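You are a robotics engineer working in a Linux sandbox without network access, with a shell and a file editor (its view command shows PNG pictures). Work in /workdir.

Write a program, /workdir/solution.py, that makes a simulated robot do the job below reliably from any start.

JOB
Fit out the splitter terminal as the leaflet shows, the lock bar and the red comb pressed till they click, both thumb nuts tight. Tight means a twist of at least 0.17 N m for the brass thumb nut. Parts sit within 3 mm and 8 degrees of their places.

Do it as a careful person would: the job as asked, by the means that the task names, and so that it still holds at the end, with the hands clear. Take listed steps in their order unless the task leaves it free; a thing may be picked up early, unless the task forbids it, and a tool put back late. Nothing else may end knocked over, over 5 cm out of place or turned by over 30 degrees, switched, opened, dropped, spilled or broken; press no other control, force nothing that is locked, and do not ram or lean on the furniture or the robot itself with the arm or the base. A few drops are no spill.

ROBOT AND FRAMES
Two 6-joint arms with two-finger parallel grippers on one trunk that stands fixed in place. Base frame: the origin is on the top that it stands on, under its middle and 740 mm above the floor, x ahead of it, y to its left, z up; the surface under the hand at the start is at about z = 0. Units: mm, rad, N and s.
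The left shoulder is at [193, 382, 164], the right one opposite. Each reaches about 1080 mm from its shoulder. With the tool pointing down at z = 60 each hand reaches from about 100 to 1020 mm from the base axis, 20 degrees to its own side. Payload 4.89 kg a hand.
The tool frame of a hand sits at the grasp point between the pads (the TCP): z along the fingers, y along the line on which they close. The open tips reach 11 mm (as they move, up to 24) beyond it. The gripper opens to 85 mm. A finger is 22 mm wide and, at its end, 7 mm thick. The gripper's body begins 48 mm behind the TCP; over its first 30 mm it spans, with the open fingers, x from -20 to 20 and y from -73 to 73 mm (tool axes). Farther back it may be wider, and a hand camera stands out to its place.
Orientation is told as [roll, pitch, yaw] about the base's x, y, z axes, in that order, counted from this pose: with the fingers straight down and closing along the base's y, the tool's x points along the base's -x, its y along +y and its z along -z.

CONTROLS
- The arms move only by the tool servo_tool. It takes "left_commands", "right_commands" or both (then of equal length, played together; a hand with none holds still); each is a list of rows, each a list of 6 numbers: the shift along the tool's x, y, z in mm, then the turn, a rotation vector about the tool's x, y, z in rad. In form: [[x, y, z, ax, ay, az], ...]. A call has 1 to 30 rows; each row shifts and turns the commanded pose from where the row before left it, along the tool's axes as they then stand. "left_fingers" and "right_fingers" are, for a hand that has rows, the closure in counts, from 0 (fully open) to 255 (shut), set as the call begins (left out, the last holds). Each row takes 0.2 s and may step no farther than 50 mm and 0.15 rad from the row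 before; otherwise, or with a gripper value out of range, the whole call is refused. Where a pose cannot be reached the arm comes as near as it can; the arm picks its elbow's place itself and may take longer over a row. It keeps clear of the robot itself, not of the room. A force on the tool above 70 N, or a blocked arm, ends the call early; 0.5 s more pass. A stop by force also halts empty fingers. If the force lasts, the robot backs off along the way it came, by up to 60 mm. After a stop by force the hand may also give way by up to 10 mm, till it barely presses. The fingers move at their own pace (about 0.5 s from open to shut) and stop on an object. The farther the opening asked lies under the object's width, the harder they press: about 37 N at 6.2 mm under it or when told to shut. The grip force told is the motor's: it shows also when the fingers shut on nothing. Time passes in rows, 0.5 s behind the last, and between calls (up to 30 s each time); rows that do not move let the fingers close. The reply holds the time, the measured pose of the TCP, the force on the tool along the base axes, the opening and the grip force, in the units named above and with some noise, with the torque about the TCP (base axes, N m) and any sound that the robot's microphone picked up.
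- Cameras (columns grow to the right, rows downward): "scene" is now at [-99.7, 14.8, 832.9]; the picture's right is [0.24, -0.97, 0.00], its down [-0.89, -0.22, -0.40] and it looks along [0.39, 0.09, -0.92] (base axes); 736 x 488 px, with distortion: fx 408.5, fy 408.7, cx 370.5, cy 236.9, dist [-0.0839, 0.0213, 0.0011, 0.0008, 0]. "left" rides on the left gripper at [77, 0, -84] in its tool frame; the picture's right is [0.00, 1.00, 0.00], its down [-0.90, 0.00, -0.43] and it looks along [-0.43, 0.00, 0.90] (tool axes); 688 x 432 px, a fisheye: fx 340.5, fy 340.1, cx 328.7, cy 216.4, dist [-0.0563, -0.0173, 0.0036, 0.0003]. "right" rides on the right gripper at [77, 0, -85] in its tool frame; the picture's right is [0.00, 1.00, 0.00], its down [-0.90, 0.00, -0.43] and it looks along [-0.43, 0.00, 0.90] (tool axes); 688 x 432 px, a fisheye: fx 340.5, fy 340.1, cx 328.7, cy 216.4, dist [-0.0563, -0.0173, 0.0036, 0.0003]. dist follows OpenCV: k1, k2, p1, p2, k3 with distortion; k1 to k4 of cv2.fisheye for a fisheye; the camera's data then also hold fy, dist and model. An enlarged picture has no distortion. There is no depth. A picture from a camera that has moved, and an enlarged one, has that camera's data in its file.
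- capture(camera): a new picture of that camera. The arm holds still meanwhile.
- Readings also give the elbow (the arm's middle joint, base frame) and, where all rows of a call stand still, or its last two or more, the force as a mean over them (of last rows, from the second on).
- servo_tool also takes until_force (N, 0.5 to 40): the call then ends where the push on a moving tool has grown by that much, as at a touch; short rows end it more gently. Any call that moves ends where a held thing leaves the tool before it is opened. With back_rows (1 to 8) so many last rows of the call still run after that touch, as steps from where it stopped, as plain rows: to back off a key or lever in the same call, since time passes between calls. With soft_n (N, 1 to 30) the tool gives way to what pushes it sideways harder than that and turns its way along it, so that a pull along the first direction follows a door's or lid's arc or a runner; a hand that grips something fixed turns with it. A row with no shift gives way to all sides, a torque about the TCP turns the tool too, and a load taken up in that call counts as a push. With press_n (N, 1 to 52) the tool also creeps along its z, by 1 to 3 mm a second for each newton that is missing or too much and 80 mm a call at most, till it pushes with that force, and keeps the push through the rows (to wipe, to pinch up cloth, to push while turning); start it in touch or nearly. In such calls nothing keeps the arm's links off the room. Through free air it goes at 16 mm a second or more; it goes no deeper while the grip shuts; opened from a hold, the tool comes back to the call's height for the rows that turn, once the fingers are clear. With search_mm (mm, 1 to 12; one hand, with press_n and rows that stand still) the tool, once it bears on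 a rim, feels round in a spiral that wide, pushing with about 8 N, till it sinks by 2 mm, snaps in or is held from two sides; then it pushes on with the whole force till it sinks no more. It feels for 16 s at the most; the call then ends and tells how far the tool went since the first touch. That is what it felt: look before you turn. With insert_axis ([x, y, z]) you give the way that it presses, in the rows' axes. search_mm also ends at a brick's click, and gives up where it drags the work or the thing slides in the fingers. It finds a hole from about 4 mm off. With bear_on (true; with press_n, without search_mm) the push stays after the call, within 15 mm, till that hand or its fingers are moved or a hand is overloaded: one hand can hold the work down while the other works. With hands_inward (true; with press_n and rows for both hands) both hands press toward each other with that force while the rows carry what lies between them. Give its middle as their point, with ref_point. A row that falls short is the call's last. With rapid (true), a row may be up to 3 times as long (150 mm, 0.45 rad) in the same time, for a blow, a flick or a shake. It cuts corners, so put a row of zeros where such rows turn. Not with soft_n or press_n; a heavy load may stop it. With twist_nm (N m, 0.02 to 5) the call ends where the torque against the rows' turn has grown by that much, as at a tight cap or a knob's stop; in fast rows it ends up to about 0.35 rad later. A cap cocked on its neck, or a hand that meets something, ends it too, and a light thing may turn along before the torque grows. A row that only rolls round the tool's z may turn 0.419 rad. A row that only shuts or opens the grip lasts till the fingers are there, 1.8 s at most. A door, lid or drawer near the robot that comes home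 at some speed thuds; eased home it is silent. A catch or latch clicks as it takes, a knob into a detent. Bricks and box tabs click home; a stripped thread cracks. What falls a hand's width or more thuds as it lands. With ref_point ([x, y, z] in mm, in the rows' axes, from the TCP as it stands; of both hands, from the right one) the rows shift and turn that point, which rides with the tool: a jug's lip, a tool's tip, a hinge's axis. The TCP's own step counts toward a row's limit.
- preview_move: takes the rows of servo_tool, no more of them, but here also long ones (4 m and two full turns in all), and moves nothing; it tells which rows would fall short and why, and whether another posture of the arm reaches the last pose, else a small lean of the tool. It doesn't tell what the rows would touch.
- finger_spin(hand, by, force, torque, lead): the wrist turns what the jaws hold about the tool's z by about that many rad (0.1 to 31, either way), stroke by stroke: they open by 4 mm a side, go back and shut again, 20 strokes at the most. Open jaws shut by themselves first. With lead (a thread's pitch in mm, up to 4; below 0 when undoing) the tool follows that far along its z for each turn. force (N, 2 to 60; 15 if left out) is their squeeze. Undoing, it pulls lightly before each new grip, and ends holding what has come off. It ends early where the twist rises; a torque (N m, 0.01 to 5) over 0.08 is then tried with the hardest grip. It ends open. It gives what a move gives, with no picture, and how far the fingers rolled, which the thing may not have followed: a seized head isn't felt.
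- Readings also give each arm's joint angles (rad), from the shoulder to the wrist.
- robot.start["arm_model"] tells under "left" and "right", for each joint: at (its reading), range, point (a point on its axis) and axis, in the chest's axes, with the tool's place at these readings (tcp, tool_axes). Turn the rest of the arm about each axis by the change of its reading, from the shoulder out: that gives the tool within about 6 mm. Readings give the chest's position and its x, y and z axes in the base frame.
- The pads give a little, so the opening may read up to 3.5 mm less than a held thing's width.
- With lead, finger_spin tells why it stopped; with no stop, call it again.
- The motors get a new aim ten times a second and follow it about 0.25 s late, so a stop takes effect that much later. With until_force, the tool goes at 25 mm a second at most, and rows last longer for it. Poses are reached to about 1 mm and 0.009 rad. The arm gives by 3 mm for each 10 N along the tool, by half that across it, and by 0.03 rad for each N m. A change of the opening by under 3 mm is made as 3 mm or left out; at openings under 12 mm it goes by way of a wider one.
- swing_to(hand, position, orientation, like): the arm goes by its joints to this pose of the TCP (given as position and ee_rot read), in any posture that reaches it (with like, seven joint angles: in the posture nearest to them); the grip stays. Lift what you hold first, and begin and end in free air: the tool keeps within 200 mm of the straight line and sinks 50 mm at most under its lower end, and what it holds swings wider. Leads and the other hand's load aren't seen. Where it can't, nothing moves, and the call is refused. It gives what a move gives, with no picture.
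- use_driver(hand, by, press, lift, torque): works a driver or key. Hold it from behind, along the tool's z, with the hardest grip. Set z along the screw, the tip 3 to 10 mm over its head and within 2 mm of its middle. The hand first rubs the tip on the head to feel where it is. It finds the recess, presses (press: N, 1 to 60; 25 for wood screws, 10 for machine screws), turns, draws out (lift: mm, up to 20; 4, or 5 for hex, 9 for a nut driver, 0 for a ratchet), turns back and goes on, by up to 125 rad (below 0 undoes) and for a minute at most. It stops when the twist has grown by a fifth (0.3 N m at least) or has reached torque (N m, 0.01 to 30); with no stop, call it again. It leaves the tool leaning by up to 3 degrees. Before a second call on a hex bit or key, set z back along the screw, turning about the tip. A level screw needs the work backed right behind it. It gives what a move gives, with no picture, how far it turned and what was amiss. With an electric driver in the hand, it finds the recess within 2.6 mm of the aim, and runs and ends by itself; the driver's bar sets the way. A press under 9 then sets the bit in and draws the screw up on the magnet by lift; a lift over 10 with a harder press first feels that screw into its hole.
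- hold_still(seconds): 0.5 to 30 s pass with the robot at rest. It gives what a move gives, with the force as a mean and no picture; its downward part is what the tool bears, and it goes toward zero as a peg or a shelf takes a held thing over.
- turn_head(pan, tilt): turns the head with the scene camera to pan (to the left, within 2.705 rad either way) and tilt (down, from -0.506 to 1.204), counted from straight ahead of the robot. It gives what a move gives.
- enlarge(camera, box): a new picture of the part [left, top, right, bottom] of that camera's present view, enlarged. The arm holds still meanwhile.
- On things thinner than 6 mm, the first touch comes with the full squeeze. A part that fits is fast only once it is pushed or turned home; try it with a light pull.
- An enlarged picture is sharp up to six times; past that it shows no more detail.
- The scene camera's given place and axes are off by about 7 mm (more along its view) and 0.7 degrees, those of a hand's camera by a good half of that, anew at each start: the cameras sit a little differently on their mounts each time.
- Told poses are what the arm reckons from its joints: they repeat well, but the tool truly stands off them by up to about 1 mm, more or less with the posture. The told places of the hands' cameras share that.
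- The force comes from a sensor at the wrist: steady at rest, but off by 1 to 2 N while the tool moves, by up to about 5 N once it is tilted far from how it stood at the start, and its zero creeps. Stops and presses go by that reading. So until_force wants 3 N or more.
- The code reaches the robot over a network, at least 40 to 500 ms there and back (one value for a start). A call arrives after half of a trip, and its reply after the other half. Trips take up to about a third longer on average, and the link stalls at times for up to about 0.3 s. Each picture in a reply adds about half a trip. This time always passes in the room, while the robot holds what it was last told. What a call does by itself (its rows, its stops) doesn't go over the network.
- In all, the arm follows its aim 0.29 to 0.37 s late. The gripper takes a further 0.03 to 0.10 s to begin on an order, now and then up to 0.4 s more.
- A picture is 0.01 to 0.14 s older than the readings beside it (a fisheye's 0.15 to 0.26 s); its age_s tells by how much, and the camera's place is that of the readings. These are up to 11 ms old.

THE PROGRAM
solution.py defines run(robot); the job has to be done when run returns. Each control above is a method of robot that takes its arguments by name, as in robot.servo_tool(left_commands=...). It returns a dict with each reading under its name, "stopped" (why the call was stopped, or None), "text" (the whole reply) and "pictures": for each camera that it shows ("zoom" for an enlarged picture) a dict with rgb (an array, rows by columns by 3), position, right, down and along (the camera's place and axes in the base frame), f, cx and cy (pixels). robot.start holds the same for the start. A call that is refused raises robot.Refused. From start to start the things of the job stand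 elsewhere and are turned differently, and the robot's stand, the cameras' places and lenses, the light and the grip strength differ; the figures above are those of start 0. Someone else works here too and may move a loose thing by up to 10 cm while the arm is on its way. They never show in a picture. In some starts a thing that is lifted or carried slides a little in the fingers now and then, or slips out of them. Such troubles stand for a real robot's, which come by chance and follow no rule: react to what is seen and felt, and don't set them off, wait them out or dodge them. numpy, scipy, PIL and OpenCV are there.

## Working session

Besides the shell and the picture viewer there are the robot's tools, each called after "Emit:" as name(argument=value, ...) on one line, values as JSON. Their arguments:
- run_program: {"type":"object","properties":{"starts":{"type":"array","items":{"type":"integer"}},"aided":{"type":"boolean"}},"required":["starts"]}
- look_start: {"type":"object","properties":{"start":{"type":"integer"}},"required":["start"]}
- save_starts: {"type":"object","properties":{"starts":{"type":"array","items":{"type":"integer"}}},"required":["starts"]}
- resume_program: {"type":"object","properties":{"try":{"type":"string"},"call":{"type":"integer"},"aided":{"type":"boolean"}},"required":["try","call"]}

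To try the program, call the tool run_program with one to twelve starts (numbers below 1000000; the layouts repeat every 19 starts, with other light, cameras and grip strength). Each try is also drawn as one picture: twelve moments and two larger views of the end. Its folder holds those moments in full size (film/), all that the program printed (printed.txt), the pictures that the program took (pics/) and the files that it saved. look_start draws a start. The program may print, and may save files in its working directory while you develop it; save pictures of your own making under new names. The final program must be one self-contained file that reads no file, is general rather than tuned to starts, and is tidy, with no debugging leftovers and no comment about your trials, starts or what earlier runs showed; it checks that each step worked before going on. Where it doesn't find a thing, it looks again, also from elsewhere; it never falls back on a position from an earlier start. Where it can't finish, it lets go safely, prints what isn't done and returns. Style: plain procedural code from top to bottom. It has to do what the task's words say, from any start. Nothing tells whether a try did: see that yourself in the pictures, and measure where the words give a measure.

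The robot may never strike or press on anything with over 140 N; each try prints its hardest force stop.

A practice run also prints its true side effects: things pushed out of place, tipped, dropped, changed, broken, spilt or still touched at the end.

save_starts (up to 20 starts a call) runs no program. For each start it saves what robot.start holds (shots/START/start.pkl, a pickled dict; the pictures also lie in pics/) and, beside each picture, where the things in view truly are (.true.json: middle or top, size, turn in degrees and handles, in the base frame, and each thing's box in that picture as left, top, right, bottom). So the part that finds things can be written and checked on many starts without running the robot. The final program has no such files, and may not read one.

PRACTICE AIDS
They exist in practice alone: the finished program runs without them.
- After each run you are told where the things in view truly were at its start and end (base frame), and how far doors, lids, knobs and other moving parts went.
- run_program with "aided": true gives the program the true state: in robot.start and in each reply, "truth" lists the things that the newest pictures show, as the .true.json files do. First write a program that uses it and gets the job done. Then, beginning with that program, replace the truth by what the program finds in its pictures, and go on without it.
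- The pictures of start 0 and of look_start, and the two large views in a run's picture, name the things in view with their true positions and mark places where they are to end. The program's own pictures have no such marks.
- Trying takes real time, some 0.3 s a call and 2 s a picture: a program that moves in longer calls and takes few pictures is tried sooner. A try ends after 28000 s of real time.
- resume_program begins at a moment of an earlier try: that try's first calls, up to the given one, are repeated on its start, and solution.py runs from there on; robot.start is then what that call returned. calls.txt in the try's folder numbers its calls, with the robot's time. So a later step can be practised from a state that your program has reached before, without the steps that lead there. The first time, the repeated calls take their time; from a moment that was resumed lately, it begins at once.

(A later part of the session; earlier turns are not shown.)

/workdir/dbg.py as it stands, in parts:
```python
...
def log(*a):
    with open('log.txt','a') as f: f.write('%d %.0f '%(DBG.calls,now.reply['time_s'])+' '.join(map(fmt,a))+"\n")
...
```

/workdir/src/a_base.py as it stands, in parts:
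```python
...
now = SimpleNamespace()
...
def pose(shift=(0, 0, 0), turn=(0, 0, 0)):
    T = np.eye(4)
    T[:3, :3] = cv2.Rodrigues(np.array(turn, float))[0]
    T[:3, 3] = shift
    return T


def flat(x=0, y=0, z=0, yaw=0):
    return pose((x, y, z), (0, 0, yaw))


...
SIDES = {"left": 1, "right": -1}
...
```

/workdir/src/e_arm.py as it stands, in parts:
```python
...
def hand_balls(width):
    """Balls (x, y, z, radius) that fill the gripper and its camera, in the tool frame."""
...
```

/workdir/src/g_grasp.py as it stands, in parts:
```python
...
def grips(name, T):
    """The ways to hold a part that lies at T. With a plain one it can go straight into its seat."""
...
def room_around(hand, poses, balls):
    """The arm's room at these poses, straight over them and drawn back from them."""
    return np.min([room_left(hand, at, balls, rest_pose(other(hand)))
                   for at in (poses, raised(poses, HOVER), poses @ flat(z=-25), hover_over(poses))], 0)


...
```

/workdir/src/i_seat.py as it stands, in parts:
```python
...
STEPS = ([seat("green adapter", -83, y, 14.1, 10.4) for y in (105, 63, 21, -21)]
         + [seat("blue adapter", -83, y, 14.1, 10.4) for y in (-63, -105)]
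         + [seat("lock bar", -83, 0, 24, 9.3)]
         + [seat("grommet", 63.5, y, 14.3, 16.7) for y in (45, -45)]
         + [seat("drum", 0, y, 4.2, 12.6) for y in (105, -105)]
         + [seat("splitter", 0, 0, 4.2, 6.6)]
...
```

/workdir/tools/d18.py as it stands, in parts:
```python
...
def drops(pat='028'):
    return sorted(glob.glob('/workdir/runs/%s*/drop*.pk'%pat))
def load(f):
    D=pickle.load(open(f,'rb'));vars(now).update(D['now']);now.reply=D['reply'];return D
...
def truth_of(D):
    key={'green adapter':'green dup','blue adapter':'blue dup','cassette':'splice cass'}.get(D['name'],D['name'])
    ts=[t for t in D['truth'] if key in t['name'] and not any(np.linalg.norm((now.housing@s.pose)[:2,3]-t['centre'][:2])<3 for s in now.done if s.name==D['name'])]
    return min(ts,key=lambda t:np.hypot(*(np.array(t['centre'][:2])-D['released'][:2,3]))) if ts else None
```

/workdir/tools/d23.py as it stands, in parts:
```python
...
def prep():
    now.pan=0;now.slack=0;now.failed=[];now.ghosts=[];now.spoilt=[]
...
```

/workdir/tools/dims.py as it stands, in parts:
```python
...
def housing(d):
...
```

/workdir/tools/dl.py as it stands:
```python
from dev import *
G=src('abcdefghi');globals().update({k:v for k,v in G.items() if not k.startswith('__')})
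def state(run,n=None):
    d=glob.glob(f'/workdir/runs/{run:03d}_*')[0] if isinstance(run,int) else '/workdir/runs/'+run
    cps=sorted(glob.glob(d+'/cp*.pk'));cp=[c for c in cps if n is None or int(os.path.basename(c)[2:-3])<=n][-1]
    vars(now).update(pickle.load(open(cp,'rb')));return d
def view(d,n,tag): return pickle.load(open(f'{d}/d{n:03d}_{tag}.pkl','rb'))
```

```bash
cd /workdir && python tools/ls.py 036 x; python tools/ls.py 037 x; : > exp.py && ./mk && cd tools && cat > d31.py <<'E'
from d18 import *
for f in drops():
    D=load(f);t=truth_of(D)
    if t: print(f[-17:-3].replace('start',''),D['name'],t['tilt'],end=' | ')
E
python d31.py
```

```text
== 036_start35
  set 0 F710(q0.75 -39,11,12 t0.3) C(w14 c67 l0.3) pd-0.5 i0.1
== 037_start37
  set 0 F721(q0.63 3,74,12 t1.6) C(w17 c95 l0.0) pd-1.4 F744(q0.71 98,92,8 t1.6) C(w16 c36 l0.4) pd0.3 F766(q0.70 98,125,0 t0.0) i-0.3
  g1 782 C(w16 c19 l0.5) pd0.1 i-0.3
_19/drop0 green adapter 0 | _19/drop1 blue adapter 0 | _19/drop3 spacer 0 | _19/drop6 spacer 90 | _21/drop0 drum 180 | _21/drop1 splitter 5 | _21/drop2 spacer 90 | _21/drop6 spacer 90 | _23/drop0 cassette 35 | _23/drop2 cover 42 | _24/drop0 blue adapter 13 | _24/drop1 lock bar 3 | _24/drop2 splitter 25 | _24/drop6 spacer 90 | _24/drop7 spacer 0 | _28/drop0 lock bar 91 | _28/drop1 grommet 153 | _28/drop3 cover 0 | _28/drop6 spacer 90 | _28/drop7 spacer 90 | _32/drop1 cover 3 | 
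```

Emit:
run_program(starts=[38,39,40,41,42,43,44,45,46,47])

```text
start 38: the program ran to its end; ended at 2755 s after 991 calls; force stops 0; side effects: none; picture: runs/038_start38/film.png
truly, at the start (base frame, mm): black splitter block middle [367.0, 321.0, 7.0], turned 76.0 degrees; green duplex adapter middle [204.0, 509.0, 5.0], turned 152.0 degrees; green duplex adapter middle [169.0, 364.0, 5.0], turned 51.0 degrees; green duplex adapter middle [121.0, 235.0, 5.0], turned 17.0 degrees; green duplex adapter middle [266.0, 648.0, 5.0], turned -1.0 degrees; blue duplex adapter middle [304.0, 584.0, 5.0], turned -170.0 degrees; blue duplex adapter middle [118.0, 39.0, 5.0], turned 71.0 degrees; routing drum middle [399.0, 438.0, 10.0], turned -151.0 degrees; cable grommet middle [9.0, 201.0, 8.0], turned 78.0 degrees; tray spacer middle [472.0, -168.0, 9.0], turned -99.0 degrees; routing drum middle [467.0, 550.0, 10.0], turned 18.0 degrees; cable grommet middle [254.0, 320.0, 8.0], turned 130.0 degrees; tray spacer middle [216.0, -224.0, 9.0], turned -40.0 degrees; cream splice cassette middle [80.0, -146.0, 6.0], turned -85.0 degrees; clear cassette cover middle [307.0, -137.0, 8.0], turned -87.0 degrees; orange lock bar middle [387.0, 110.0, 5.0], turned -84.0 degrees
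truly, at the end (base frame, mm): black splitter block middle [367.0, 321.0, 7.0], turned 76.0 degrees; green duplex adapter middle [204.0, 509.0, 5.0], turned 152.0 degrees; green duplex adapter middle [169.0, 364.0, 5.0], turned 51.0 degrees; green duplex adapter middle [121.0, 235.0, 5.0], turned 17.0 degrees; green duplex adapter middle [313.0, 530.0, 5.0], turned -1.0 degrees; blue duplex adapter middle [304.0, 584.0, 5.0], turned -170.0 degrees; blue duplex adapter middle [118.0, 39.0, 5.0], turned 71.0 degrees; routing drum middle [399.0, 438.0, 10.0], turned -151.0 degrees; cable grommet middle [9.0, 201.0, 8.0], turned 78.0 degrees; tray spacer middle [472.0, -168.0, 9.0], turned -99.0 degrees; routing drum middle [467.0, 550.0, 10.0], turned 18.0 degrees; cable grommet middle [254.0, 320.0, 8.0], turned 130.0 degrees; tray spacer middle [216.0, -224.0, 9.0], turned -40.0 degrees; cream splice cassette middle [80.0, -146.0, 6.0], turned -85.0 degrees; clear cassette cover middle [307.0, -137.0, 8.0], turned -87.0 degrees; orange lock bar middle [387.0, 110.0, 5.0], turned -84.0 degrees
Not done: green adapter, green adapter, green adapter, green adapter, blue adapter, blue adapter, lock bar, grommet, grommet, drum, drum, splitter, spacer, spacer, cassette, comb, cover, thumb nut, thumb nut

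start 39: the program ran to its end; ended at 1352 s after 466 calls; force stops 1, the hardest at 70 N; side effects: none; picture: runs/038_start39/film.png
truly, at the start (base frame, mm): black splitter block middle [373.0, 363.0, 7.0], turned -141.0 degrees; green duplex adapter middle [430.0, 235.0, 5.0], turned 157.0 degrees; green duplex adapter middle [154.0, 191.0, 5.0], turned 54.0 degrees; green duplex adapter middle [230.0, 217.0, 5.0], turned -124.0 degrees; green duplex adapter middle [269.0, 145.0, 5.0], turned -68.0 degrees; blue duplex adapter middle [182.0, -35.0, 5.0], turned -100.0 degrees; blue duplex adapter middle [558.0, 362.0, 5.0], turned 164.0 degrees; routing drum middle [342.0, 181.0, 10.0], turned 130.0 degrees; cable grommet middle [114.0, 274.0, 8.0], turned 146.0 degrees; tray spacer middle [404.0, -447.0, 9.0], turned -135.0 degrees; routing drum middle [184.0, 80.0, 10.0], turned 29.0 degrees; cable grommet middle [249.0, 302.0, 8.0], turned 48.0 degrees; tray spacer middle [358.0, -503.0, 9.0], turned -58.0 degrees; cream splice cassette middle [100.0, -181.0, 6.0], turned -6.0 degrees; clear cassette cover middle [296.0, -390.0, 8.0], turned -83.0 degrees; orange lock bar middle [454.0, -41.0, 5.0], turned -79.0 degrees
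truly, at the end (base frame, mm): black splitter block middle [335.0, -120.0, 11.0], turned -90.0 degrees; green duplex adapter middle [252.0, -58.0, 19.0], turned 90.0 degrees; green duplex adapter middle [252.0, -141.0, 19.0], turned -91.0 degrees; green duplex adapter middle [252.0, -100.0, 19.0], turned -90.0 degrees; green duplex adapter middle [252.0, -16.0, 19.0], turned 90.0 degrees; blue duplex adapter middle [252.0, -183.0, 19.0], turned 90.0 degrees; blue duplex adapter middle [252.0, -225.0, 19.0], turned -90.0 degrees; routing drum middle [336.0, -15.0, 14.0], turned 175.0 degrees; cable grommet middle [399.0, -165.0, 22.0], turned 90.0 degrees; tray spacer middle [335.0, -178.0, 13.0], turned 135.0 degrees; routing drum middle [335.0, -225.0, 14.0], turned 142.0 degrees; cable grommet middle [399.0, -75.0, 22.0], turned 90.0 degrees; cream splice cassette middle [335.0, -120.0, 28.0], turned -90.0 degrees; clear cassette cover middle [335.0, -121.0, 41.0], turned -90.0 degrees; orange lock bar middle [252.0, -120.0, 29.0], turned -90.0 degrees; brass thumb nut middle [335.0, -178.0, 46.0], turned 38.0 degrees
The terminal is fitted out.

start 40: the program ran to its end; ended at 1284 s after 491 calls; force stops 0; side effects: none; picture: runs/038_start40/film.png
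truly, at the start (base frame, mm): black splitter block middle [579.0, 356.0, 7.0], turned 178.0 degrees; green duplex adapter middle [101.0, 15.0, 5.0], turned -67.0 degrees; green duplex adapter middle [289.0, 264.0, 5.0], turned 114.0 degrees; green duplex adapter middle [346.0, 272.0, 5.0], turned 82.0 degrees; green duplex adapter middle [349.0, 191.0, 5.0], turned 121.0 degrees; blue duplex adapter middle [153.0, 258.0, 5.0], turned -66.0 degrees; blue duplex adapter middle [234.0, 344.0, 5.0], turned -72.0 degrees; routing drum middle [454.0, 322.0, 10.0], turned 79.0 degrees; cable grommet middle [476.0, 242.0, 8.0], turned -154.0 degrees; tray spacer middle [273.0, -337.0, 9.0], turned 150.0 degrees; routing drum middle [132.0, 147.0, 10.0], turned 152.0 degrees; cable grommet middle [362.0, 390.0, 8.0], turned 29.0 degrees; cream splice cassette middle [191.0, -324.0, 6.0], turned -68.0 degrees; clear cassette cover middle [341.0, -281.0, 8.0], turned -87.0 degrees; orange lock bar middle [458.0, 74.0, 5.0], turned 99.0 degrees; brass thumb nut middle [345.0, -424.0, 9.0], turned -125.0 degrees
truly, at the end (base frame, mm): black splitter block middle [335.0, -21.0, 11.0], turned -90.0 degrees; green duplex adapter middle [252.0, -41.0, 19.0], turned 90.0 degrees; green duplex adapter middle [252.0, 42.0, 19.0], turned 90.0 degrees; green duplex adapter middle [252.0, 1.0, 19.0], turned 90.0 degrees; green duplex adapter middle [252.0, 85.0, 19.0], turned 90.0 degrees; blue duplex adapter middle [252.0, -83.0, 19.0], turned 90.0 degrees; blue duplex adapter middle [252.0, -125.0, 19.0], turned 90.0 degrees; routing drum middle [335.0, -125.0, 14.0], turned -14.0 degrees; cable grommet middle [398.0, -65.0, 22.0], turned -90.0 degrees; tray spacer middle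 [335.0, 38.0, 13.0], turned -143.0 degrees; routing drum middle [335.0, 84.0, 14.0], turned 40.0 degrees; cable grommet middle [398.0, 25.0, 22.0], turned -90.0 degrees; cream splice cassette middle [335.0, -20.0, 27.0], turned -90.0 degrees; clear cassette cover middle [335.0, -20.0, 40.0], turned -90.0 degrees; orange lock bar middle [252.0, -20.0, 29.0], turned 90.0 degrees; brass thumb nut middle [335.0, -78.0, 45.0], turned 126.0 degrees
The terminal is fitted out.

start 41: the program ran to its end; ended at 1396 s after 516 calls; force stops 0; side effects: none; picture: runs/038_start41/film.png
truly, at the start (base frame, mm): black splitter block middle [463.0, 370.0, 7.0], turned -97.0 degrees; green duplex adapter middle [242.0, 105.0, 5.0], turned -166.0 degrees; green duplex adapter middle [251.0, 299.0, 5.0], turned -99.0 degrees; green duplex adapter middle [281.0, 362.0, 5.0], turned 163.0 degrees; green duplex adapter middle [90.0, -39.0, 5.0], turned -46.0 degrees; blue duplex adapter middle [63.0, 127.0, 5.0], turned 12.0 degrees; blue duplex adapter middle [563.0, 237.0, 5.0], turned 152.0 degrees; routing drum middle [329.0, 212.0, 10.0], turned 112.0 degrees; cable grommet middle [358.0, 148.0, 8.0], turned 52.0 degrees; tray spacer middle [438.0, -203.0, 9.0], turned -131.0 degrees; routing drum middle [455.0, 243.0, 10.0], turned 6.0 degrees; cable grommet middle [373.0, 358.0, 8.0], turned -83.0 degrees; tray spacer middle [211.0, -595.0, 9.0], turned 178.0 degrees; cream splice cassette middle [118.0, -196.0, 6.0], turned -38.0 degrees; clear cassette cover middle [399.0, -452.0, 8.0], turned 58.0 degrees; orange lock bar middle [444.0, 11.0, 5.0], turned -87.0 degrees
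truly, at the end (base frame, mm): black splitter block middle [335.0, -71.0, 11.0], turned -90.0 degrees; green duplex adapter middle [252.0, -50.0, 19.0], turned 90.0 degrees; green duplex adapter middle [252.0, 35.0, 19.0], turned 90.0 degrees; green duplex adapter middle [252.0, -7.0, 19.0], turned 90.0 degrees; green duplex adapter middle [252.0, -91.0, 19.0], turned 90.0 degrees; blue duplex adapter middle [252.0, -133.0, 19.0], turned -90.0 degrees; blue duplex adapter middle [252.0, -175.0, 19.0], turned 90.0 degrees; routing drum middle [336.0, 35.0, 14.0], turned -159.0 degrees; cable grommet middle [399.0, -26.0, 22.0], turned -90.0 degrees; tray spacer middle [335.0, -12.0, 13.0], turned -41.0 degrees; routing drum middle [335.0, -175.0, 14.0], turned 11.0 degrees; cable grommet middle [399.0, -115.0, 22.0], turned 90.0 degrees; cream splice cassette middle [335.0, -70.0, 27.0], turned -90.0 degrees; clear cassette cover middle [335.0, -70.0, 40.0], turned 90.0 degrees; orange lock bar middle [252.0, -70.0, 29.0], turned -90.0 degrees; brass thumb nut middle [335.0, -128.0, 45.0], turned -131.0 degrees
The terminal is fitted out.

start 42: the program ran to its end; ended at 1549 s after 529 calls; force stops 0; side effects: none; picture: runs/038_start42/film.png
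truly, at the start (base frame, mm): black splitter block middle [499.0, 275.0, 7.0], turned -135.0 degrees; green duplex adapter middle [116.0, 159.0, 5.0], turned 142.0 degrees; green duplex adapter middle [303.0, 181.0, 5.0], turned 88.0 degrees; green duplex adapter middle [589.0, 318.0, 5.0], turned -20.0 degrees; green duplex adapter middle [281.0, 440.0, 5.0], turned -10.0 degrees; blue duplex adapter middle [133.0, 58.0, 5.0], turned 114.0 degrees; blue duplex adapter middle [150.0, 234.0, 5.0], turned 110.0 degrees; routing drum middle [346.0, 252.0, 10.0], turned -92.0 degrees; cable grommet middle [437.0, 394.0, 8.0], turned -144.0 degrees; tray spacer middle [294.0, -348.0, 9.0], turned 37.0 degrees; routing drum middle [259.0, 362.0, 10.0], turned 93.0 degrees; cable grommet middle [202.0, 426.0, 8.0], turned -77.0 degrees; tray spacer middle [493.0, -370.0, 9.0], turned -86.0 degrees; cream splice cassette middle [196.0, -235.0, 6.0], turned 144.0 degrees; clear cassette cover middle [391.0, -314.0, 8.0], turned 121.0 degrees; orange lock bar middle [448.0, 32.0, 5.0], turned 75.0 degrees
truly, at the end (base frame, mm): black splitter block middle [335.0, -20.0, 11.0], turned -90.0 degrees; green duplex adapter middle [252.0, 84.0, 19.0], turned 90.0 degrees; green duplex adapter middle [252.0, 42.0, 19.0], turned 90.0 degrees; green duplex adapter middle [252.0, 1.0, 19.0], turned -90.0 degrees; green duplex adapter middle [252.0, -41.0, 19.0], turned 90.0 degrees; blue duplex adapter middle [252.0, -125.0, 19.0], turned 90.0 degrees; blue duplex adapter middle [252.0, -83.0, 19.0], turned -90.0 degrees; routing drum middle [335.0, 84.0, 14.0], turned -136.0 degrees; cable grommet middle [398.0, 25.0, 22.0], turned -90.0 degrees; routing drum middle [335.0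, -125.0, 14.0], turned -133.0 degrees; cable grommet middle [399.0, -66.0, 22.0], turned 90.0 degrees; tray spacer middle [335.0, 38.0, 13.0], turned 49.0 degrees; cream splice cassette middle [335.0, -20.0, 28.0], turned 90.0 degrees; clear cassette cover middle [336.0, -20.0, 41.0], turned 90.0 degrees; orange lock bar middle [252.0, -20.0, 29.0], turned 90.0 degrees; brass thumb nut middle [335.0, 38.0, 45.0], turned -56.0 degrees
The terminal is fitted out.

start 43: the program ran to its end; ended at 1285 s after 504 calls; force stops 0; side effects: none; picture: runs/038_start43/film.png
truly, at the start (base frame, mm): black splitter block middle [562.0, 263.0, 7.0], turned 173.0 degrees; green duplex adapter middle [105.0, 255.0, 5.0], turned -140.0 degrees; green duplex adapter middle [200.0, 142.0, 5.0], turned -23.0 degrees; green duplex adapter middle [198.0, 226.0, 5.0], turned -24.0 degrees; green duplex adapter middle [548.0, 370.0, 5.0], turned -114.0 degrees; blue duplex adapter middle [319.0, 396.0, 5.0], turned 65.0 degrees; blue duplex adapter middle [281.0, 222.0, 5.0], turned 90.0 degrees; routing drum middle [357.0, 293.0, 10.0], turned -176.0 degrees; cable grommet middle [236.0, 418.0, 8.0], turned 161.0 degrees; tray spacer middle [362.0, -461.0, 9.0], turned 166.0 degrees; routing drum middle [405.0, 380.0, 10.0], turned -14.0 degrees; cable grommet middle [233.0, 316.0, 8.0], turned 125.0 degrees; tray spacer middle [166.0, -131.0, 9.0], turned -73.0 degrees; cream splice cassette middle [37.0, -239.0, 6.0], turned 138.0 degrees; clear cassette cover middle [370.0, -178.0, 8.0], turned -6.0 degrees; orange lock bar middle [456.0, 18.0, 5.0], turned -91.0 degrees
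truly, at the end (base frame, mm): black splitter block middle [335.0, 30.0, 11.0], turned 90.0 degrees; green duplex adapter middle [252.0, 9.0, 19.0], turned -90.0 degrees; green duplex adapter middle [252.0, 50.0, 19.0], turned -90.0 degrees; green duplex adapter middle [252.0, 92.0, 19.0], turned -90.0 degrees; green duplex adapter middle [252.0, 134.0, 19.0], turned -90.0 degrees; blue duplex adapter middle [252.0, -75.0, 19.0], turned -90.0 degrees; blue duplex adapter middle [252.0, -33.0, 19.0], turned -90.0 degrees; routing drum middle [334.0, 135.0, 14.0], turned -153.0 degrees; cable grommet middle [398.0, -15.0, 22.0], turned -90.0 degrees; routing drum middle [335.0, -75.0, 14.0], turned -105.0 degrees; cable grommet middle [399.0, 74.0, 22.0], turned 90.0 degrees; tray spacer middle [335.0, 88.0, 13.0], turned -156.0 degrees; cream splice cassette middle [335.0, 30.0, 27.0], turned 90.0 degrees; clear cassette cover middle [335.0, 30.0, 40.0], turned 90.0 degrees; orange lock bar middle [252.0, 30.0, 29.0], turned -90.0 degrees; brass thumb nut middle [335.0, 88.0, 45.0], turned -106.0 degrees
The terminal is fitted out.

start 44: the program ran to its end; ended at 1192 s after 451 calls; force stops 0; side effects: none; picture: runs/038_start44/film.png
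truly, at the start (base frame, mm): black splitter block middle [522.0, 395.0, 7.0], turned -156.0 degrees; green duplex adapter middle [430.0, 426.0, 5.0], turned -67.0 degrees; green duplex adapter middle [283.0, 467.0, 5.0], turned 27.0 degrees; green duplex adapter middle [108.0, 285.0, 5.0], turned -2.0 degrees; green duplex adapter middle [162.0, 85.0, 5.0], turned 174.0 degrees; blue duplex adapter middle [413.0, 544.0, 5.0], turned 13.0 degrees; blue duplex adapter middle [210.0, 248.0, 5.0], turned 114.0 degrees; routing drum middle [570.0, 310.0, 10.0], turned 98.0 degrees; cable grommet middle [290.0, 218.0, 8.0], turned 60.0 degrees; tray spacer middle [166.0, -118.0, 9.0], turned -132.0 degrees; routing drum middle [358.0, 345.0, 10.0], turned 113.0 degrees; cable grommet middle [466.0, 245.0, 8.0], turned 176.0 degrees; tray spacer middle [113.0, 25.0, 9.0], turned -179.0 degrees; cream splice cassette middle [313.0, -225.0, 6.0], turned -109.0 degrees; clear cassette cover middle [410.0, -379.0, 8.0], turned 9.0 degrees; orange lock bar middle [448.0, -69.0, 5.0], turned -92.0 degrees
truly, at the end (base frame, mm): black splitter block middle [335.0, 30.0, 11.0], turned -90.0 degrees; green duplex adapter middle [252.0, 93.0, 19.0], turned -90.0 degrees; green duplex adapter middle [252.0, 51.0, 19.0], turned -90.0 degrees; green duplex adapter middle [252.0, 9.0, 19.0], turned 90.0 degrees; green duplex adapter middle [252.0, 135.0, 19.0], turned 90.0 degrees; blue duplex adapter middle [252.0, -75.0, 19.0], turned -90.0 degrees; blue duplex adapter middle [252.0, -33.0, 19.0], turned -90.0 degrees; routing drum middle [336.0, -75.0, 14.0], turned 120.0 degrees; cable grommet middle [398.0, 75.0, 22.0], turned 90.0 degrees; tray spacer middle [335.0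, 88.0, 13.0], turned 139.0 degrees; routing drum middle [335.0, 135.0, 14.0], turned 23.0 degrees; cable grommet middle [398.0, -15.0, 22.0], turned 90.0 degrees; tray spacer middle [336.0, -28.0, 13.0], turned -67.0 degrees; cream splice cassette middle [335.0, 31.0, 28.0], turned -90.0 degrees; clear cassette cover middle [336.0, 30.0, 41.0], turned 90.0 degrees; orange lock bar middle [252.0, 30.0, 29.0], turned -90.0 degrees
The terminal is fitted out.

start 45: the program ran to its end; ended at 1190 s after 489 calls; force stops 0; side effects: none; picture: runs/038_start45/film.png
truly, at the start (base frame, mm): black splitter block middle [526.0, 377.0, 7.0], turned -109.0 degrees; green duplex adapter middle [107.0, 151.0, 5.0], turned -32.0 degrees; green duplex adapter middle [367.0, 195.0, 5.0], turned -110.0 degrees; green duplex adapter middle [52.0, 283.0, 5.0], turned 114.0 degrees; green duplex adapter middle [148.0, 318.0, 5.0], turned 36.0 degrees; blue duplex adapter middle [177.0, 9.0, 5.0], turned 94.0 degrees; blue duplex adapter middle [424.0, 508.0, 5.0], turned 9.0 degrees; routing drum middle [254.0, 508.0, 10.0], turned -18.0 degrees; cable grommet middle [461.0, 251.0, 8.0], turned 7.0 degrees; tray spacer middle [227.0, -234.0, 9.0], turned 104.0 degrees; routing drum middle [353.0, 306.0, 10.0], turned -34.0 degrees; cable grommet middle [353.0, 426.0, 8.0], turned -100.0 degrees; tray spacer middle [209.0, -305.0, 9.0], turned 30.0 degrees; cream splice cassette middle [334.0, -258.0, 6.0], turned -152.0 degrees; clear cassette cover middle [477.0, -513.0, 8.0], turned -92.0 degrees; orange lock bar middle [451.0, 9.0, 5.0], turned 102.0 degrees
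truly, at the end (base frame, mm): black splitter block middle [335.0, -21.0, 11.0], turned -90.0 degrees; green duplex adapter middle [252.0, 42.0, 19.0], turned -90.0 degrees; green duplex adapter middle [252.0, 84.0, 19.0], turned -90.0 degrees; green duplex adapter middle [252.0, 0.0, 19.0], turned 90.0 degrees; green duplex adapter middle [252.0, -41.0, 19.0], turned -90.0 degrees; blue duplex adapter middle [252.0, -83.0, 19.0], turned 90.0 degrees; blue duplex adapter middle [252.0, -125.0, 19.0], turned -90.0 degrees; routing drum middle [335.0, -125.0, 14.0], turned 72.0 degrees; cable grommet middle [398.0, 25.0, 22.0], turned 90.0 degrees; routing drum middle [336.0, 85.0, 14.0], turned 13.0 degrees; cable grommet middle [398.0, -65.0, 22.0], turned 90.0 degrees; cream splice cassette middle [335.0, -20.0, 28.0], turned -90.0 degrees; clear cassette cover middle [335.0, -19.0, 41.0], turned -90.0 degrees; orange lock bar middle [252.0, -20.0, 29.0], turned 90.0 degrees; brass thumb nut middle [335.0, -78.0, 46.0], turned -2.0 degrees; brass thumb nut middle [335.0, 38.0, 46.0], turned 120.0 degrees
The terminal is fitted out.

start 46: the program ran to its end; ended at 1268 s after 476 calls; force stops 0; side effects: none; picture: runs/038_start46/film.png
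truly, at the start (base frame, mm): black splitter block middle [401.0, 312.0, 7.0], turned -100.0 degrees; green duplex adapter middle [185.0, 266.0, 5.0], turned 76.0 degrees; green duplex adapter middle [410.0, 154.0, 5.0], turned -101.0 degrees; green duplex adapter middle [431.0, 456.0, 5.0], turned 104.0 degrees; green duplex adapter middle [92.0, 49.0, 5.0], turned -89.0 degrees; blue duplex adapter middle [299.0, 454.0, 5.0], turned 103.0 degrees; blue duplex adapter middle [257.0, 335.0, 5.0], turned 24.0 degrees; routing drum middle [314.0, 217.0, 10.0], turned 32.0 degrees; cable grommet middle [233.0, 233.0, 8.0], turned 95.0 degrees; tray spacer middle [362.0, -510.0, 9.0], turned 72.0 degrees; routing drum middle [543.0, 280.0, 10.0], turned 174.0 degrees; cable grommet middle [465.0, 248.0, 8.0], turned 27.0 degrees; tray spacer middle [471.0, -343.0, 9.0], turned -117.0 degrees; cream splice cassette middle [372.0, -350.0, 6.0], turned 113.0 degrees; clear cassette cover middle [100.0, -117.0, 8.0], turned 112.0 degrees; orange lock bar middle [438.0, -69.0, 5.0], turned -82.0 degrees
truly, at the end (base frame, mm): black splitter block middle [335.0, -71.0, 11.0], turned -90.0 degrees; green duplex adapter middle [252.0, -7.0, 19.0], turned 90.0 degrees; green duplex adapter middle [252.0, 34.0, 19.0], turned -90.0 degrees; green duplex adapter middle [252.0, -91.0, 19.0], turned -90.0 degrees; green duplex adapter middle [252.0, -50.0, 19.0], turned 90.0 degrees; blue duplex adapter middle [252.0, -175.0, 19.0], turned -90.0 degrees; blue duplex adapter middle [252.0, -133.0, 19.0], turned -90.0 degrees; routing drum middle [335.0, 34.0, 14.0], turned 77.0 degrees; cable grommet middle [399.0, -115.0, 22.0], turned -91.0 degrees; routing drum middle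 [335.0, -175.0, 14.0], turned 61.0 degrees; cable grommet middle [399.0, -26.0, 22.0], turned 90.0 degrees; tray spacer middle [335.0, -128.0, 13.0], turned 114.0 degrees; cream splice cassette middle [335.0, -70.0, 27.0], turned 90.0 degrees; clear cassette cover middle [335.0, -70.0, 40.0], turned 90.0 degrees; orange lock bar middle [252.0, -70.0, 29.0], turned -90.0 degrees; brass thumb nut middle [335.0, -128.0, 45.0], turned -143.0 degrees
The terminal is fitted out.

start 47: the program ran to its end; ended at 1399 s after 467 calls; force stops 1, the hardest at 83 N; side effects: none; picture: runs/038_start47/film.png
truly, at the start (base frame, mm): black splitter block middle [428.0, 298.0, 7.0], turned -167.0 degrees; green duplex adapter middle [188.0, 28.0, 5.0], turned 81.0 degrees; green duplex adapter middle [503.0, 215.0, 5.0], turned -177.0 degrees; green duplex adapter middle [108.0, 106.0, 5.0], turned 14.0 degrees; green duplex adapter middle [190.0, 275.0, 5.0], turned -118.0 degrees; blue duplex adapter middle [302.0, 218.0, 5.0], turned -65.0 degrees; blue duplex adapter middle [322.0, 369.0, 5.0], turned 4.0 degrees; routing drum middle [79.0, 229.0, 10.0], turned 11.0 degrees; cable grommet middle [435.0, 205.0, 8.0], turned -6.0 degrees; tray spacer middle [580.0, -390.0, 9.0], turned -66.0 degrees; routing drum middle [328.0, 114.0, 10.0], turned -14.0 degrees; cable grommet middle [206.0, 113.0, 8.0], turned 127.0 degrees; tray spacer middle [136.0, -257.0, 9.0], turned -78.0 degrees; cream splice cassette middle [130.0, -122.0, 6.0], turned -121.0 degrees; clear cassette cover middle [358.0, -390.0, 8.0], turned 150.0 degrees; orange lock bar middle [447.0, -103.0, 5.0], turned -87.0 degrees
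truly, at the end (base frame, mm): black splitter block middle [335.0, -121.0, 11.0], turned -90.0 degrees; green duplex adapter middle [252.0, -141.0, 19.0], turned 90.0 degrees; green duplex adapter middle [252.0, -58.0, 19.0], turned -90.0 degrees; green duplex adapter middle [252.0, -16.0, 19.0], turned -90.0 degrees; green duplex adapter middle [252.0, -100.0, 19.0], turned -90.0 degrees; blue duplex adapter middle [252.0, -183.0, 19.0], turned 90.0 degrees; blue duplex adapter middle [252.0, -225.0, 19.0], turned 90.0 degrees; routing drum middle [334.0, -225.0, 14.0], turned 102.0 degrees; cable grommet middle [398.0, -165.0, 22.0], turned -90.0 degrees; routing drum middle [335.0, -15.0, 14.0], turned -14.0 degrees; cable grommet middle [398.0, -75.0, 22.0], turned 90.0 degrees; tray spacer middle [335.0, -178.0, 13.0], turned -76.0 degrees; cream splice cassette middle [335.0, -120.0, 27.0], turned -90.0 degrees; clear cassette cover middle [335.0, -120.0, 40.0], turned 90.0 degrees; orange lock bar middle [252.0, -120.0, 29.0], turned -90.0 degrees; brass thumb nut middle [335.0, -62.0, 45.0], turned 158.0 degrees
The terminal is fitted out.
```

```bash
cd /workdir; python tools/ls.py 038 | cut -c1-420; head -40 runs/038_start38/log.txt | cut -c1-190
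```

```text
== 038_start38
  g1 38 LF48 pd-0.1 F63(q0.82 26,400,1 t0.0) LF72 pd-0.0 F87(q0.77 26,400,1 t0.0) LF96 pd0.2 F111(q0.87 27,401,1 t0.0) LF120 pd0.1 F135(q0.87 27,400,1 t0.0) LF144 pd0.2 F159(q0.81 27,400,1 t0.0) LF168 pd-0.2 F183(q0.89 27,399,1 t0.0) LF192 pd-0.0 F207(q0.85 27,400,1 t0.0) LF216 pd-0.0 F231(q0.87 27,400,1 t0.0) LF240 pd-0.4 F255(q0.89 26,400,1 t0.0) LF264 pd0.2 F279(q0.89 27,400,1 t0.0) LF288 pd-0.1 F303(q0.79 26,400,
== 038_start39
  g1 38 i8.2 i-0.0
  b2 128 C(w27 c33 l0.6) pd-0.0 i0.2
  bar 160 i2.4 i1.1
  gr2 207 C(w14 c25 l0.6) pd0.1 i-0.5
  comb 345 i2.0 touch1.5 STOP ['stopped in row 7 (right hand): the force on the tool passed its limit at 70 N (the 
  cov 371 i0.8 seated(q0.42 0.8) NOT_SEATED_True F399(q0.41 -0,-0,34 t0.0) in_seat_True
  n1 399 C(w25 c17 l0.1) pd-0.1 i6.4
  n2 433 C(w25 c27 l0.5) pd0.0 i6.3
== 038_start40
  g4 89 C(w34 c27 l0.5) pd-0.3 i-0.3
  b2 137 C(w27 c18 l0.5) pd-0.2 i0.1
  gr1 191 TF(s0.9 w6.1) F209(q0.79 55,363,2 t0.0) i-0.5
  gr2 227 moved_grommet i-0.6
  dr1 248 i0.6 seated(q0.98 2.1)
  spl 283 C(w46 c17 l0.1) pd-0.0 i0.6
  sp1 312 i-1.1 seated(q0.82 1.9)
  sp2 329 C(w16 c15 l0.3) pd-0.2 i-0.7
  cas 360 C(w56 c18 l0.0) pd-0.1 i11.9 i11.9 S-0.2
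  comb 395 C(w24 c14 l0.1) pd-0.1 i2.0 touch1.4
== 038_start41
  g2 55 C(w27 c13 l0.1) pd0.1 i10.3 i9.9 S0.2
  g3 90 C(w34 c15 l0.0) pd0.0 i0.1
  g4 121 C(w27 c21 l0.3) pd0.1 i0.1
  b2 170 SLIP LF180 F193(q0.77 190,260,1 t0.0) F202(q0.82 190,260,1 t0.0) i0.5
  gr1 243 i11.7 i-0.3
  dr1 282 i7.1 i-0.1
  dr2 303 SLIP LF314 F327(q0.74 -0,-105,5 t0.0) in_seat_True
  spl 327 i3.3 i-0.3
  sp2 367 C(w16 c13 l0.1) pd0.1 i-0.3
  comb 416 C(w40 c30 l0.6) pd-0.1 i2.3 touch1.7
  cov 456 i-0.0 seated(q0.59 0.9)
== 038_start42
  set 0 by_edges_{'drum'}
  g4 90 C(w27 c13 l0.1) pd-0.2 i-0.2
  gr1 180 i12.1 i-0.3
  gr2 201 C(w24 c27 l0.5) moved_grommet C(w24 c25 l0.5) pd1.7 i0.1
  dr2 251 C(w52 c14 l0.3) pd-0.1 i0.4
  spl 281 SLIP LF292 F305(q0.70 1,-0,4 t0.0) in_seat_True
  sp2 323 SLIP LF334 F348(q0.66 33,-203,8 t1.6) F358(q0.63 33,-203,8 t1.6) C(w16 c34 l0.4) pd0.2 F378(q0.74 2,-200,1 t0.0) i46.9 i-0.2
  comb 418 i2.1 touch1.4
  n1 462 C(w25 c10 l0.1) pd-0.2 i6.7
  n2 496 C(w25 c12 l0.1) pd0.0 i6.6
== 038_start43
  g2 55 TF(s1.0 w20.0) F76(q0.84 -150,266,1 t0.0) F87(q0.87 -150,266,1 t0.0) C(w27 c16 l0.3) pd-0.2 i-0.0
  g4 134 C(w34 c21 l0.5) pd0.1 moved_green_adapter i-0.3
  b2 187 i9.2 i0.1
  gr1 234 C(w14 c16 l0.3) pd0.1 i-0.5
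  gr2 263 C(w14 c19 l0.5) pd-0.0 i-0.2
  spl 327 C(w46 c26 l0.5) pd0.3 i-0.2
  cas 391 C(w56 c15 l0.3) pd-0.0 i-0.1
  comb 421 i1.9 touch1.2
  cov 446 i-0.2 seated(q0.57 0.8)
== 038_start44
  set 0 by_edges_{'comb'}
  g3 73 C(w27 c12 l0.1) pd-0.1 i0.2
  g4 102 C(w27 c25 l0.5) TF(s14.2 w40.5) F122(q0.79 -227,254,1 t0.0) C(w34 c37 l0.6) pd0.1 i0.1
  sp2 319 C(w16 c14 l0.1) pd0.0 i-0.1
  comb 367 i2.2 touch1.4
== 038_start45
  g3 74 C(w27 c21 l0.6) pd-0.0 i-0.1
  g4 105 C(w34 c27 l0.3) pd0.0 i-0.5
  b2 153 C(w27 c14 l0.1) pd-0.1 i0.6
  dr2 258 C(w52 c11 l0.1) pd0.1 i0.2
  sp2 321 C(w16 c17 l0.3) pd-0.2 i28.7 i-0.3
  cas 355 not_there_cassette moved_cassette i12.1 i12.3 S0.3
  comb 381 C(w0 c74 l0.3) slide C(w40 c21 l0.1) pd-0.1 i1.6 touch1.6
  n2 465 i16.7 i5.3
== 038_start46
  g1 38 i9.5 i-0.2
  g3 77 C(w27 c14 l0.1) pd-0.3 i-0.4
  g4 107 C(w27 c17 l0.3) pd0.2 i0.0
  b1 136 C(w27 c17 l0.1) pd-0.1 i0.2
  b2 166 C(w27 c19 l0.1) pd-0.1 i0.4
  gr1 219 i12.0 i-0.4
  comb 363 C(w40 c19 l0.0) pd-0.2 i1.9 touch1.3
  cov 401 i0.1 seated(q0.54 0.7)
  n2 439 C(w25 c17 l0.5) pd0.0 i6.5
== 038_start47
  gr1 169 i15.5 i-3.0 seated(q0.82 1.9)
  gr2 191 TF(s0.9 w6.1) F210(q0.83 35,345,1 t0.0) F220(q0.83 35,345,1 t0.0) i10.4 i12.3 S-0.9
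  dr2 258 C(w52 c16 l0.3) pd-0.1 i1.0 seated(q0.95 1.9)
  comb 359 i1.9 touch1.8 STOP ['stopped in row 4 (right hand): the force on the tool passed its limit at 83 N (the 
  cov 384 SLIP TF(s1.0 w5.1) F405(q0.46 24,-270,1 t0.0) i-0.1
2 3 housing 0.77
15 30 calibrated left 4 [-0.58 -1.9 -1.9 7.7 4.06 3.4 ] [284.84 129.82 -0.18 0.31 0.46 -4.65] 1.37
28 59 calibrated right 4 [1.19 0.89 1.41 0.64 -5.68 -2.4 ] [284.55 129.74 -0.18 0.21 0.61 -1.94] 0.93
38 66 [('lock ba', 98), ('drum', 97), ('splitte', 94), ('thumb n', 99), ('drum', 96), ('grommet', 97), ('cassett', 84), ('blue ad', 95), ('blue ad', 90), ('green a', 89), ('grommet', 84), ('
38 66 CHECKPOINT
42 100 look green adapter 0.94 0.94
46 110 take green adapter left True short 0.22 width 27.20 30.10 [0.1 -0.2 -0.3]
47 110 grip [-0.22 0.12 0.1 0. -0.54 -0.31] 0.74
48 112 LEAD-IN FAILED None 27.20
51 121 put down [310.88 530.07] -0.10 True stopped in row 23 (left hand)
63 144 fallen green adapter 3 0.82 [26.48 400.26 0.73] tilt 0.02 off 0.83
70 179 take green adapter left True short 0.69 width 27.20 30.70 [-0.4 0. -0.3]
71 179 grip [-1.01 -0.09 0.08 -0.07 0.49 -0.61] 0.73
72 181 LEAD-IN FAILED None 27.20
75 189 put down [311.33 529.94] -0.02 True stopped in row 23 (left hand)
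87 212 fallen green adapter 3 0.77 [26.21 400.39 1.06] tilt 0.03 off 1.47
94 247 take green adapter left True short 0.72 width 27.20 30.00 [-0.8 0.5 -0.5]
95 247 grip [-0.41 -0.07 0.12 -0. 0.34 -0.2 ] 0.77
96 250 LEAD-IN FAILED None 27.20
99 258 put down [311.6 530.31] 0.22 True stopped in row 23 (left hand)
111 281 fallen green adapter 3 0.87 [26.82 400.52 1.47] tilt 0.01 off 1.10
118 317 take green adapter left True short 1.07 width 27.20 30.00 [0.7 0. -0.7]
119 317 grip [-0.41 -0.07 0.12 -0.07 0.4 -0.31] 0.73
120 319 LEAD-IN FAILED None 27.20
123 327 put down [311.46 529.89] 0.11 True stopped in row 23 (left hand)
135 351 fallen green adapter 3 0.87 [26.62 400. 1.05] tilt 0.02 off 0.50
142 385 take green adapter left True short 0.54 width 27.20 30.50 [0. 0.9 -0.3]
143 385 grip [-0.36 -0.01 0.09 -0.14 0.43 -0.87] 0.69
144 388 LEAD-IN FAILED None 27.20
147 396 put down [311.32 529.88] 0.19 True stopped in row 23 (left hand)
159 419 fallen green adapter 3 0.81 [26.63 400.1 0.89] tilt 0.02 off 0.92
166 460 take green adapter left True short 0.68 width 27.60 29.90 [0.1 0.2 0.4]
167 460 grip [-0.9 -0.02 0.08 -0.06 0.4 -0.55] 0.81
168 462 LEAD-IN FAILED None 27.60
171 470 put down [311.56 529.3 ] -0.22 True stopped in row 23 (left hand)
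183 494 fallen green adapter 3 0.89 [26.85 399.38 0.71] tilt 0.02 off 0.82
190 530 take green adapter left True short 0.56 width 27.20 30.20 [0.3 0.3 0.3]
191 530 grip [-0.69 -0.01 0.09 -0.09 0.45 -0.43] 0.74
192 532 LEAD-IN FAILED None 27.20
195 540 put down [311.58 530.06] -0.01 True stopped in row 23 (left hand)
```

```bash
cd /workdir/tools && cat > d32.py <<'E'
from dl import *
from d23 import prep
seen=set()
for r in sorted(glob.glob('/workdir/runs/038*'))+sorted(glob.glob('/workdir/runs/02[267]*')):
    if not glob.glob(r+'/cp0*.pk'): continue
    state(os.path.basename(r),60);prep();key=tuple((now.housing[:2,3]/10).round())
    if key in seen: continue
    seen.add(key);print(r[-7:],now.housing[:2,3].round())
    for hand in SIDES:
        out=[]
        for step in STEPS:
            ways=[w for w in grips(step.name,np.eye(4)) if w.plain];w=ways[0]
            out.append('%3.0f'%max(room_around(hand,(now.housing@step.pose@F@w.tool)[None],hand_balls(w.width))[0] for F in (np.eye(4),flat(yaw=np.pi))))
        print('  %5s'%hand,' '.join(out))
E
python d32.py; cd ..; grep -A3 -E "^#(47|48|49) " runs/038_start38/texts.txt | grep -E "^#" | cut -c1-200; for s in 39 47; do grep -E "touch|press|STOP|insert (comb|lock)|snap" runs/038_start$s/log.txt | cut -c1-260; done
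```

```text
start38 [285. 130.]
   left -99  79  93  93  72  55  84  79  83  93  93  93  93  93  93  93  93  93  93
  right  32  51  72  92  72  55  84  71  83  38  93  75  56  93  79  81  85  62  93
start39 [ 335. -120.]
   left  67  64  62  60  56  39  63  72  68  72  52  67  70  64  67  67  67  70  64
  right  93  93  93  93  93  82  93  93  93  93  93  93  93  93  93  93  93  93  93
start40 [335. -20.]
   left  93  93  93  93  93  81  93  89  87  93  83  93  93  93  93  93  93  93  93
  right  93  93  93  93  93  93  93  89  87  93  93  93  93  93  93  93  93  93  93
start41 [335. -70.]
   left  93  93  93  93  77  59  93  71  71  93  67  93  93  82  93  93  93  93  87
  right  93  93  93  93  93  93  93  71  71  93  93  93  93  93  93  93  93  93  93
start43 [335.  30.]
   left  93  93  93  93  93  93  93  75  79  93  93  93  93  93  93  93  93  93  93
  right  76  93  93  93  93  93  93  75  79  80  93  93  93  93  93  93  93  93  93
start44 [335.  30.]
   left  93  93  93  93  93  93  93  88  89  93  93  93  93  93  93  93  93  93  93
  right  76  93  93  93  93  93  93  88  89  80  93  93  93  93  93  93  93  93  93
start45 [335. -20.]
   left  93  93  93  93  93  81  93  84  84  93  83  93  93  93  93  93  93  93  93
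  right  93  93  93  93  93  93  93  84  84  93  93  93  93  93  93  93  93  93  93
start46 [335. -70.]
   left  93  93  93  93  77  59  93  90  87  93  67  93  93  82  93  93  93  93  87
  right  93  93  93  93  93  93  93  90  87  93  93  93  93  93  93  93  93  93  93
start19 [285. 130.]
   left -99  79  93  93  72  56  84  80  84  93  93  93  93  93  93  93  93  93  93
  right  32  51  72  93  72  56  84  71  84  38  93  75  56  93  79  81  85  62  93
start20 [ 335. -120.]
   left  66  64  61  59  56  39  63  72  67  72  52  66  69  63  66  66  66  69  63
  right  93  93  93  93  93  83  93  93  93  93  93  93  93  93  93  93  93  93  93
start33 [335.  80.]
   left  93  93  93  93  93  93  93  85  88  93  93  93  93  93  93  93  93  93  93
  right  55  73  92  93  93  93  93  85  88  64  93  93  79  93  93  93  93  83  93
#47 enlarge {'camera': 'left', 'box': [155, 127, 501, 379]}
#48 servo_tool {'left_commands': (4, array([  0.13,   0.32, -64.  ,  -0.  ,   0.  ,  -0.  ]))}
#49 servo_tool {'left_commands': (1, array([-0.02,  0.01, -4.41,  0.  ,  0.  , -0.  ])), 'until_force': 25}
175 390 insert lock bar miss [-0.23 -0.01 -2.05] short 2.43 [-0.2 0.1 2.6] stopped in row 8 (right hand)
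179 397 insert lock bar miss [0.3 0.22 -0.69] short 1.09 [0.8 -1.4 1.5] stopped in row 8 (right hand)
183 406 touch 0 0.08
184 409 press -0.42 [-3.7 -4. 20.4] False
185 411 TEXT ['heard: snap']
185 411 press -1.42 [-7. -9.3 33.5] True
360 798 insert comb miss [0.61 0.28 0.31] short 2.04 [-0.6 -0.9 1.5] stopped in row 6 (right hand)
364 806 touch 0 1.50
365 809 press 1.10 [-1.6 -2.7 18.9] False
366 811 TEXT ['heard: snap']
366 811 STOP ['stopped in row 7 (right hand): the force on the tool passed its limit at 70 N (the readings are from after the stop); the commanded pose is now the measured one']
366 811 press 0.30 [-0.1 0.4 1.3] True
159 352 insert lock bar miss [0.46 0.33 1.25] short 0.30 [-0.7 -2. 1.3] stopped in row 8 (right hand)
163 361 touch 0 0.26
164 364 TEXT ['heard: snap']
164 364 press -1.14 [-5.8 -5.5 18.8] True
238 555 STOP ['stopped in row 3 (left hand): it sank and bears again, or is held from two sides; the commanded pose is now the measured one']
373 846 insert comb miss [-0.09 -0.63 -2.01] short 1.86 [-0.2 -1. 1.4] stopped in row 6 (right hand)
377 853 touch 0 1.77
378 856 press 1.27 [-1.6 -3.3 19.2] False
379 858 TEXT ['heard: snap']
379 858 STOP ['stopped in row 4 (right hand): the force on the tool passed its limit at 83 N (the readings are from after the stop); the commanded pose is now the measured one']
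379 858 press 0.37 [-2.8 -1. 8.3] True
393 881 STOP ['stopped in row 4 (right hand): the held thing left the tool; the commanded pose is now the measured one']
```

```bash
cd /workdir && cat > tools/pz.py <<'E'
import glob,re,sys
def nums(s): return [float(x) for x in re.findall(r'-?\d+\.?\d*(?:e-?\d+)?',s)]
for d in sum([sorted(glob.glob('/workdir/runs/'+p+'*')) for p in sys.argv[1:]],[]):
    out={};name=None
    try: L=open(d+'/log.txt').read().split('\n')
    except: continue
    for l in L:
        t=l.split(' ',2)[-1]
        if t.startswith('insert'): name=t.split()[1]
        if t.startswith('touch'): out.setdefault(name,[]).append('t%.1f'%nums(t)[1])
        if t.startswith('press'): v=nums(t);out[name].append('%.1f/%.0f%s'%(v[0],v[3],'*' if 'True' in t else ''))
        if 'passed its limit' in t: out.setdefault(name,[]).append('STOP(row%d %dN)'%tuple(nums(t)[:2]))
    print(d[-7:],' | '.join('%s %s'%(k,' '.join(v[:7])) for k,v in out.items()))
E
python tools/pz.py 022 026 027 028 030 038 | grep -E "lock|comb"; grep -A22 "^#379 " runs/038_start47/texts.txt | cut -c1-200
```

```text
start19 lock t0.1 -1.4/18* | comb t3.0 2.6/17 1.1/26*
start20 lock t0.1 -0.4/20 -1.2/30* | comb t1.5 1.1/20 -0.1/32*
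start21 lock t0.2 -1.4/17* | comb t1.6 1.2/19 -0.0/29*
start22 lock t0.4 -0.1/19 -1.1/27*
start23 lock t0.2 -1.2/16* | comb t1.5 1.2/19 -0.1/27*
start24 lock t-0.1 -1.4/17* | comb t1.4 1.1/18 0.9/30 -0.1/39*
start26 lock t0.2 -0.3/19 -1.4/30* | comb t1.6 1.2/18 -0.1/28*
start27 lock t-1.0 -1.3/21 -1.5/36 -1.5/44 t-1.0 -1.3/19 -1.5/32
start28 lock t-0.1 -0.6/21 -1.6/31* | comb t1.3 0.8/20 -0.0/31*
start25 lock t-0.0 -1.3/16* | comb t1.3 0.9/18 -0.3/28*
start29 lock t1.1 0.6/16 0.4/26 -0.6/35* | comb t1.2 0.8/19 -0.0/30*
start30 lock t0.3 -0.1/20 -1.1/31*
start31 lock t0.5 -0.1/20 -1.1/29*
start32 lock t0.2 -0.2/21 -1.2/32* | comb t1.5 1.1/20 -0.0/31*
start33 lock t0.6 -0.9/17* | comb t1.2 0.9/16 0.5/27 -0.6/35*
start34 lock t0.1 -1.5/18*
start35 lock t-0.2 -0.7/20 -1.6/29*
start36 lock t3.5 2.9/17 2.7/31 STOP(row6 214N) -1.0/2*
start21 lock t0.2 -1.1/16*
start23 lock t0.2 -1.1/15*
start32 lock t0.3 -0.1/21 -1.1/30*
start34 lock t-1.2 -1.6/21 -1.8/35 -1.9/44 -1.9/52 t-1.3 -1.8/19 | comb t1.2 0.8/20 -0.6/31*
start35 lock t-0.1 -0.7/20 -1.8/30*
start36 lock t-1.1 -1.5/20 -1.6/32 -1.6/42 -1.6/51 t-1.0 -1.4/18 | comb t-0.3 -1.2/18 -2.6/28*
start37 lock t0.3 -1.1/19*
start39 lock t0.1 -0.4/20 -1.4/34* | comb t1.5 1.1/19 STOP(row7 70N) 0.3/1*
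start40 lock t0.1 -1.1/17* | comb t1.4 1.0/18 0.0/29*
start41 lock t-0.5 -0.9/17 -2.0/25* | comb t1.7 1.3/20 1.1/30 0.0/41*
start42 lock t0.6 -0.9/16* | comb t1.4 1.1/19 1.0/30*
start43 lock t0.1 -1.3/16* | comb t1.2 0.9/19 -0.5/29*
start44 lock t0.2 -0.2/19 -1.2/28* | comb t1.4 1.1/19 0.9/31 -0.2/37*
start45 lock t0.0 -0.7/19 -1.8/27* | comb t1.6 1.4/19 0.9/32 -0.2/39*
start46 lock t0.0 -1.3/18* | comb t1.3 0.9/20 0.7/31 -0.2/42*
start47 lock t0.3 -1.1/19* | comb t1.8 1.3/19 STOP(row4 83N) 0.4/8*
#379 servo_tool {'right_commands': (7, array([0, 0, 5, 0, 0, 0]))}
time_s: 857.7
left_position: [188.5, 168.9, 620.8]
left_ee_rot: [0.002, -0.002, -0.801]
left_force: [-0.5, -0.3, 0.3]
left_moment: [-0.01, -0.07, -0.01]
left_gripper_width: 23.9
left_grip_force: 0.0
left_joint angles: [0.604, -0.276, 0.0, 1.016, 0.74, 1.573, -0.195]
left_elbow: [-38.9, 479.9, 573.0]
right_position: [334.7, -120.6, 56.8]
right_ee_rot: [0.005, -0.002, -1.571]
right_force: [-2.8, -1.0, 8.3]
right_moment: [0.07, 0.07, -0.01]
right_gripper_width: 0.0
right_grip_force: 34.4
right_joint angles: [0.494, 0.045, 0.0, 2.358, 2.407, 1.574, 2.066]
right_elbow: [73.9, -405.1, 589.0]
right joints allow a turn about the tool's z of: [0.873, -5.061]
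chest position: [0.0, -0.1, 164.0]
chest axes: [[1.0, 0.0, 0.0001], [0.0, 1.0, 0.0002], [-0.0001, -0.0002, 1.0]]
head pan, tilt: [0.0, 1.199]
heard: snap
```

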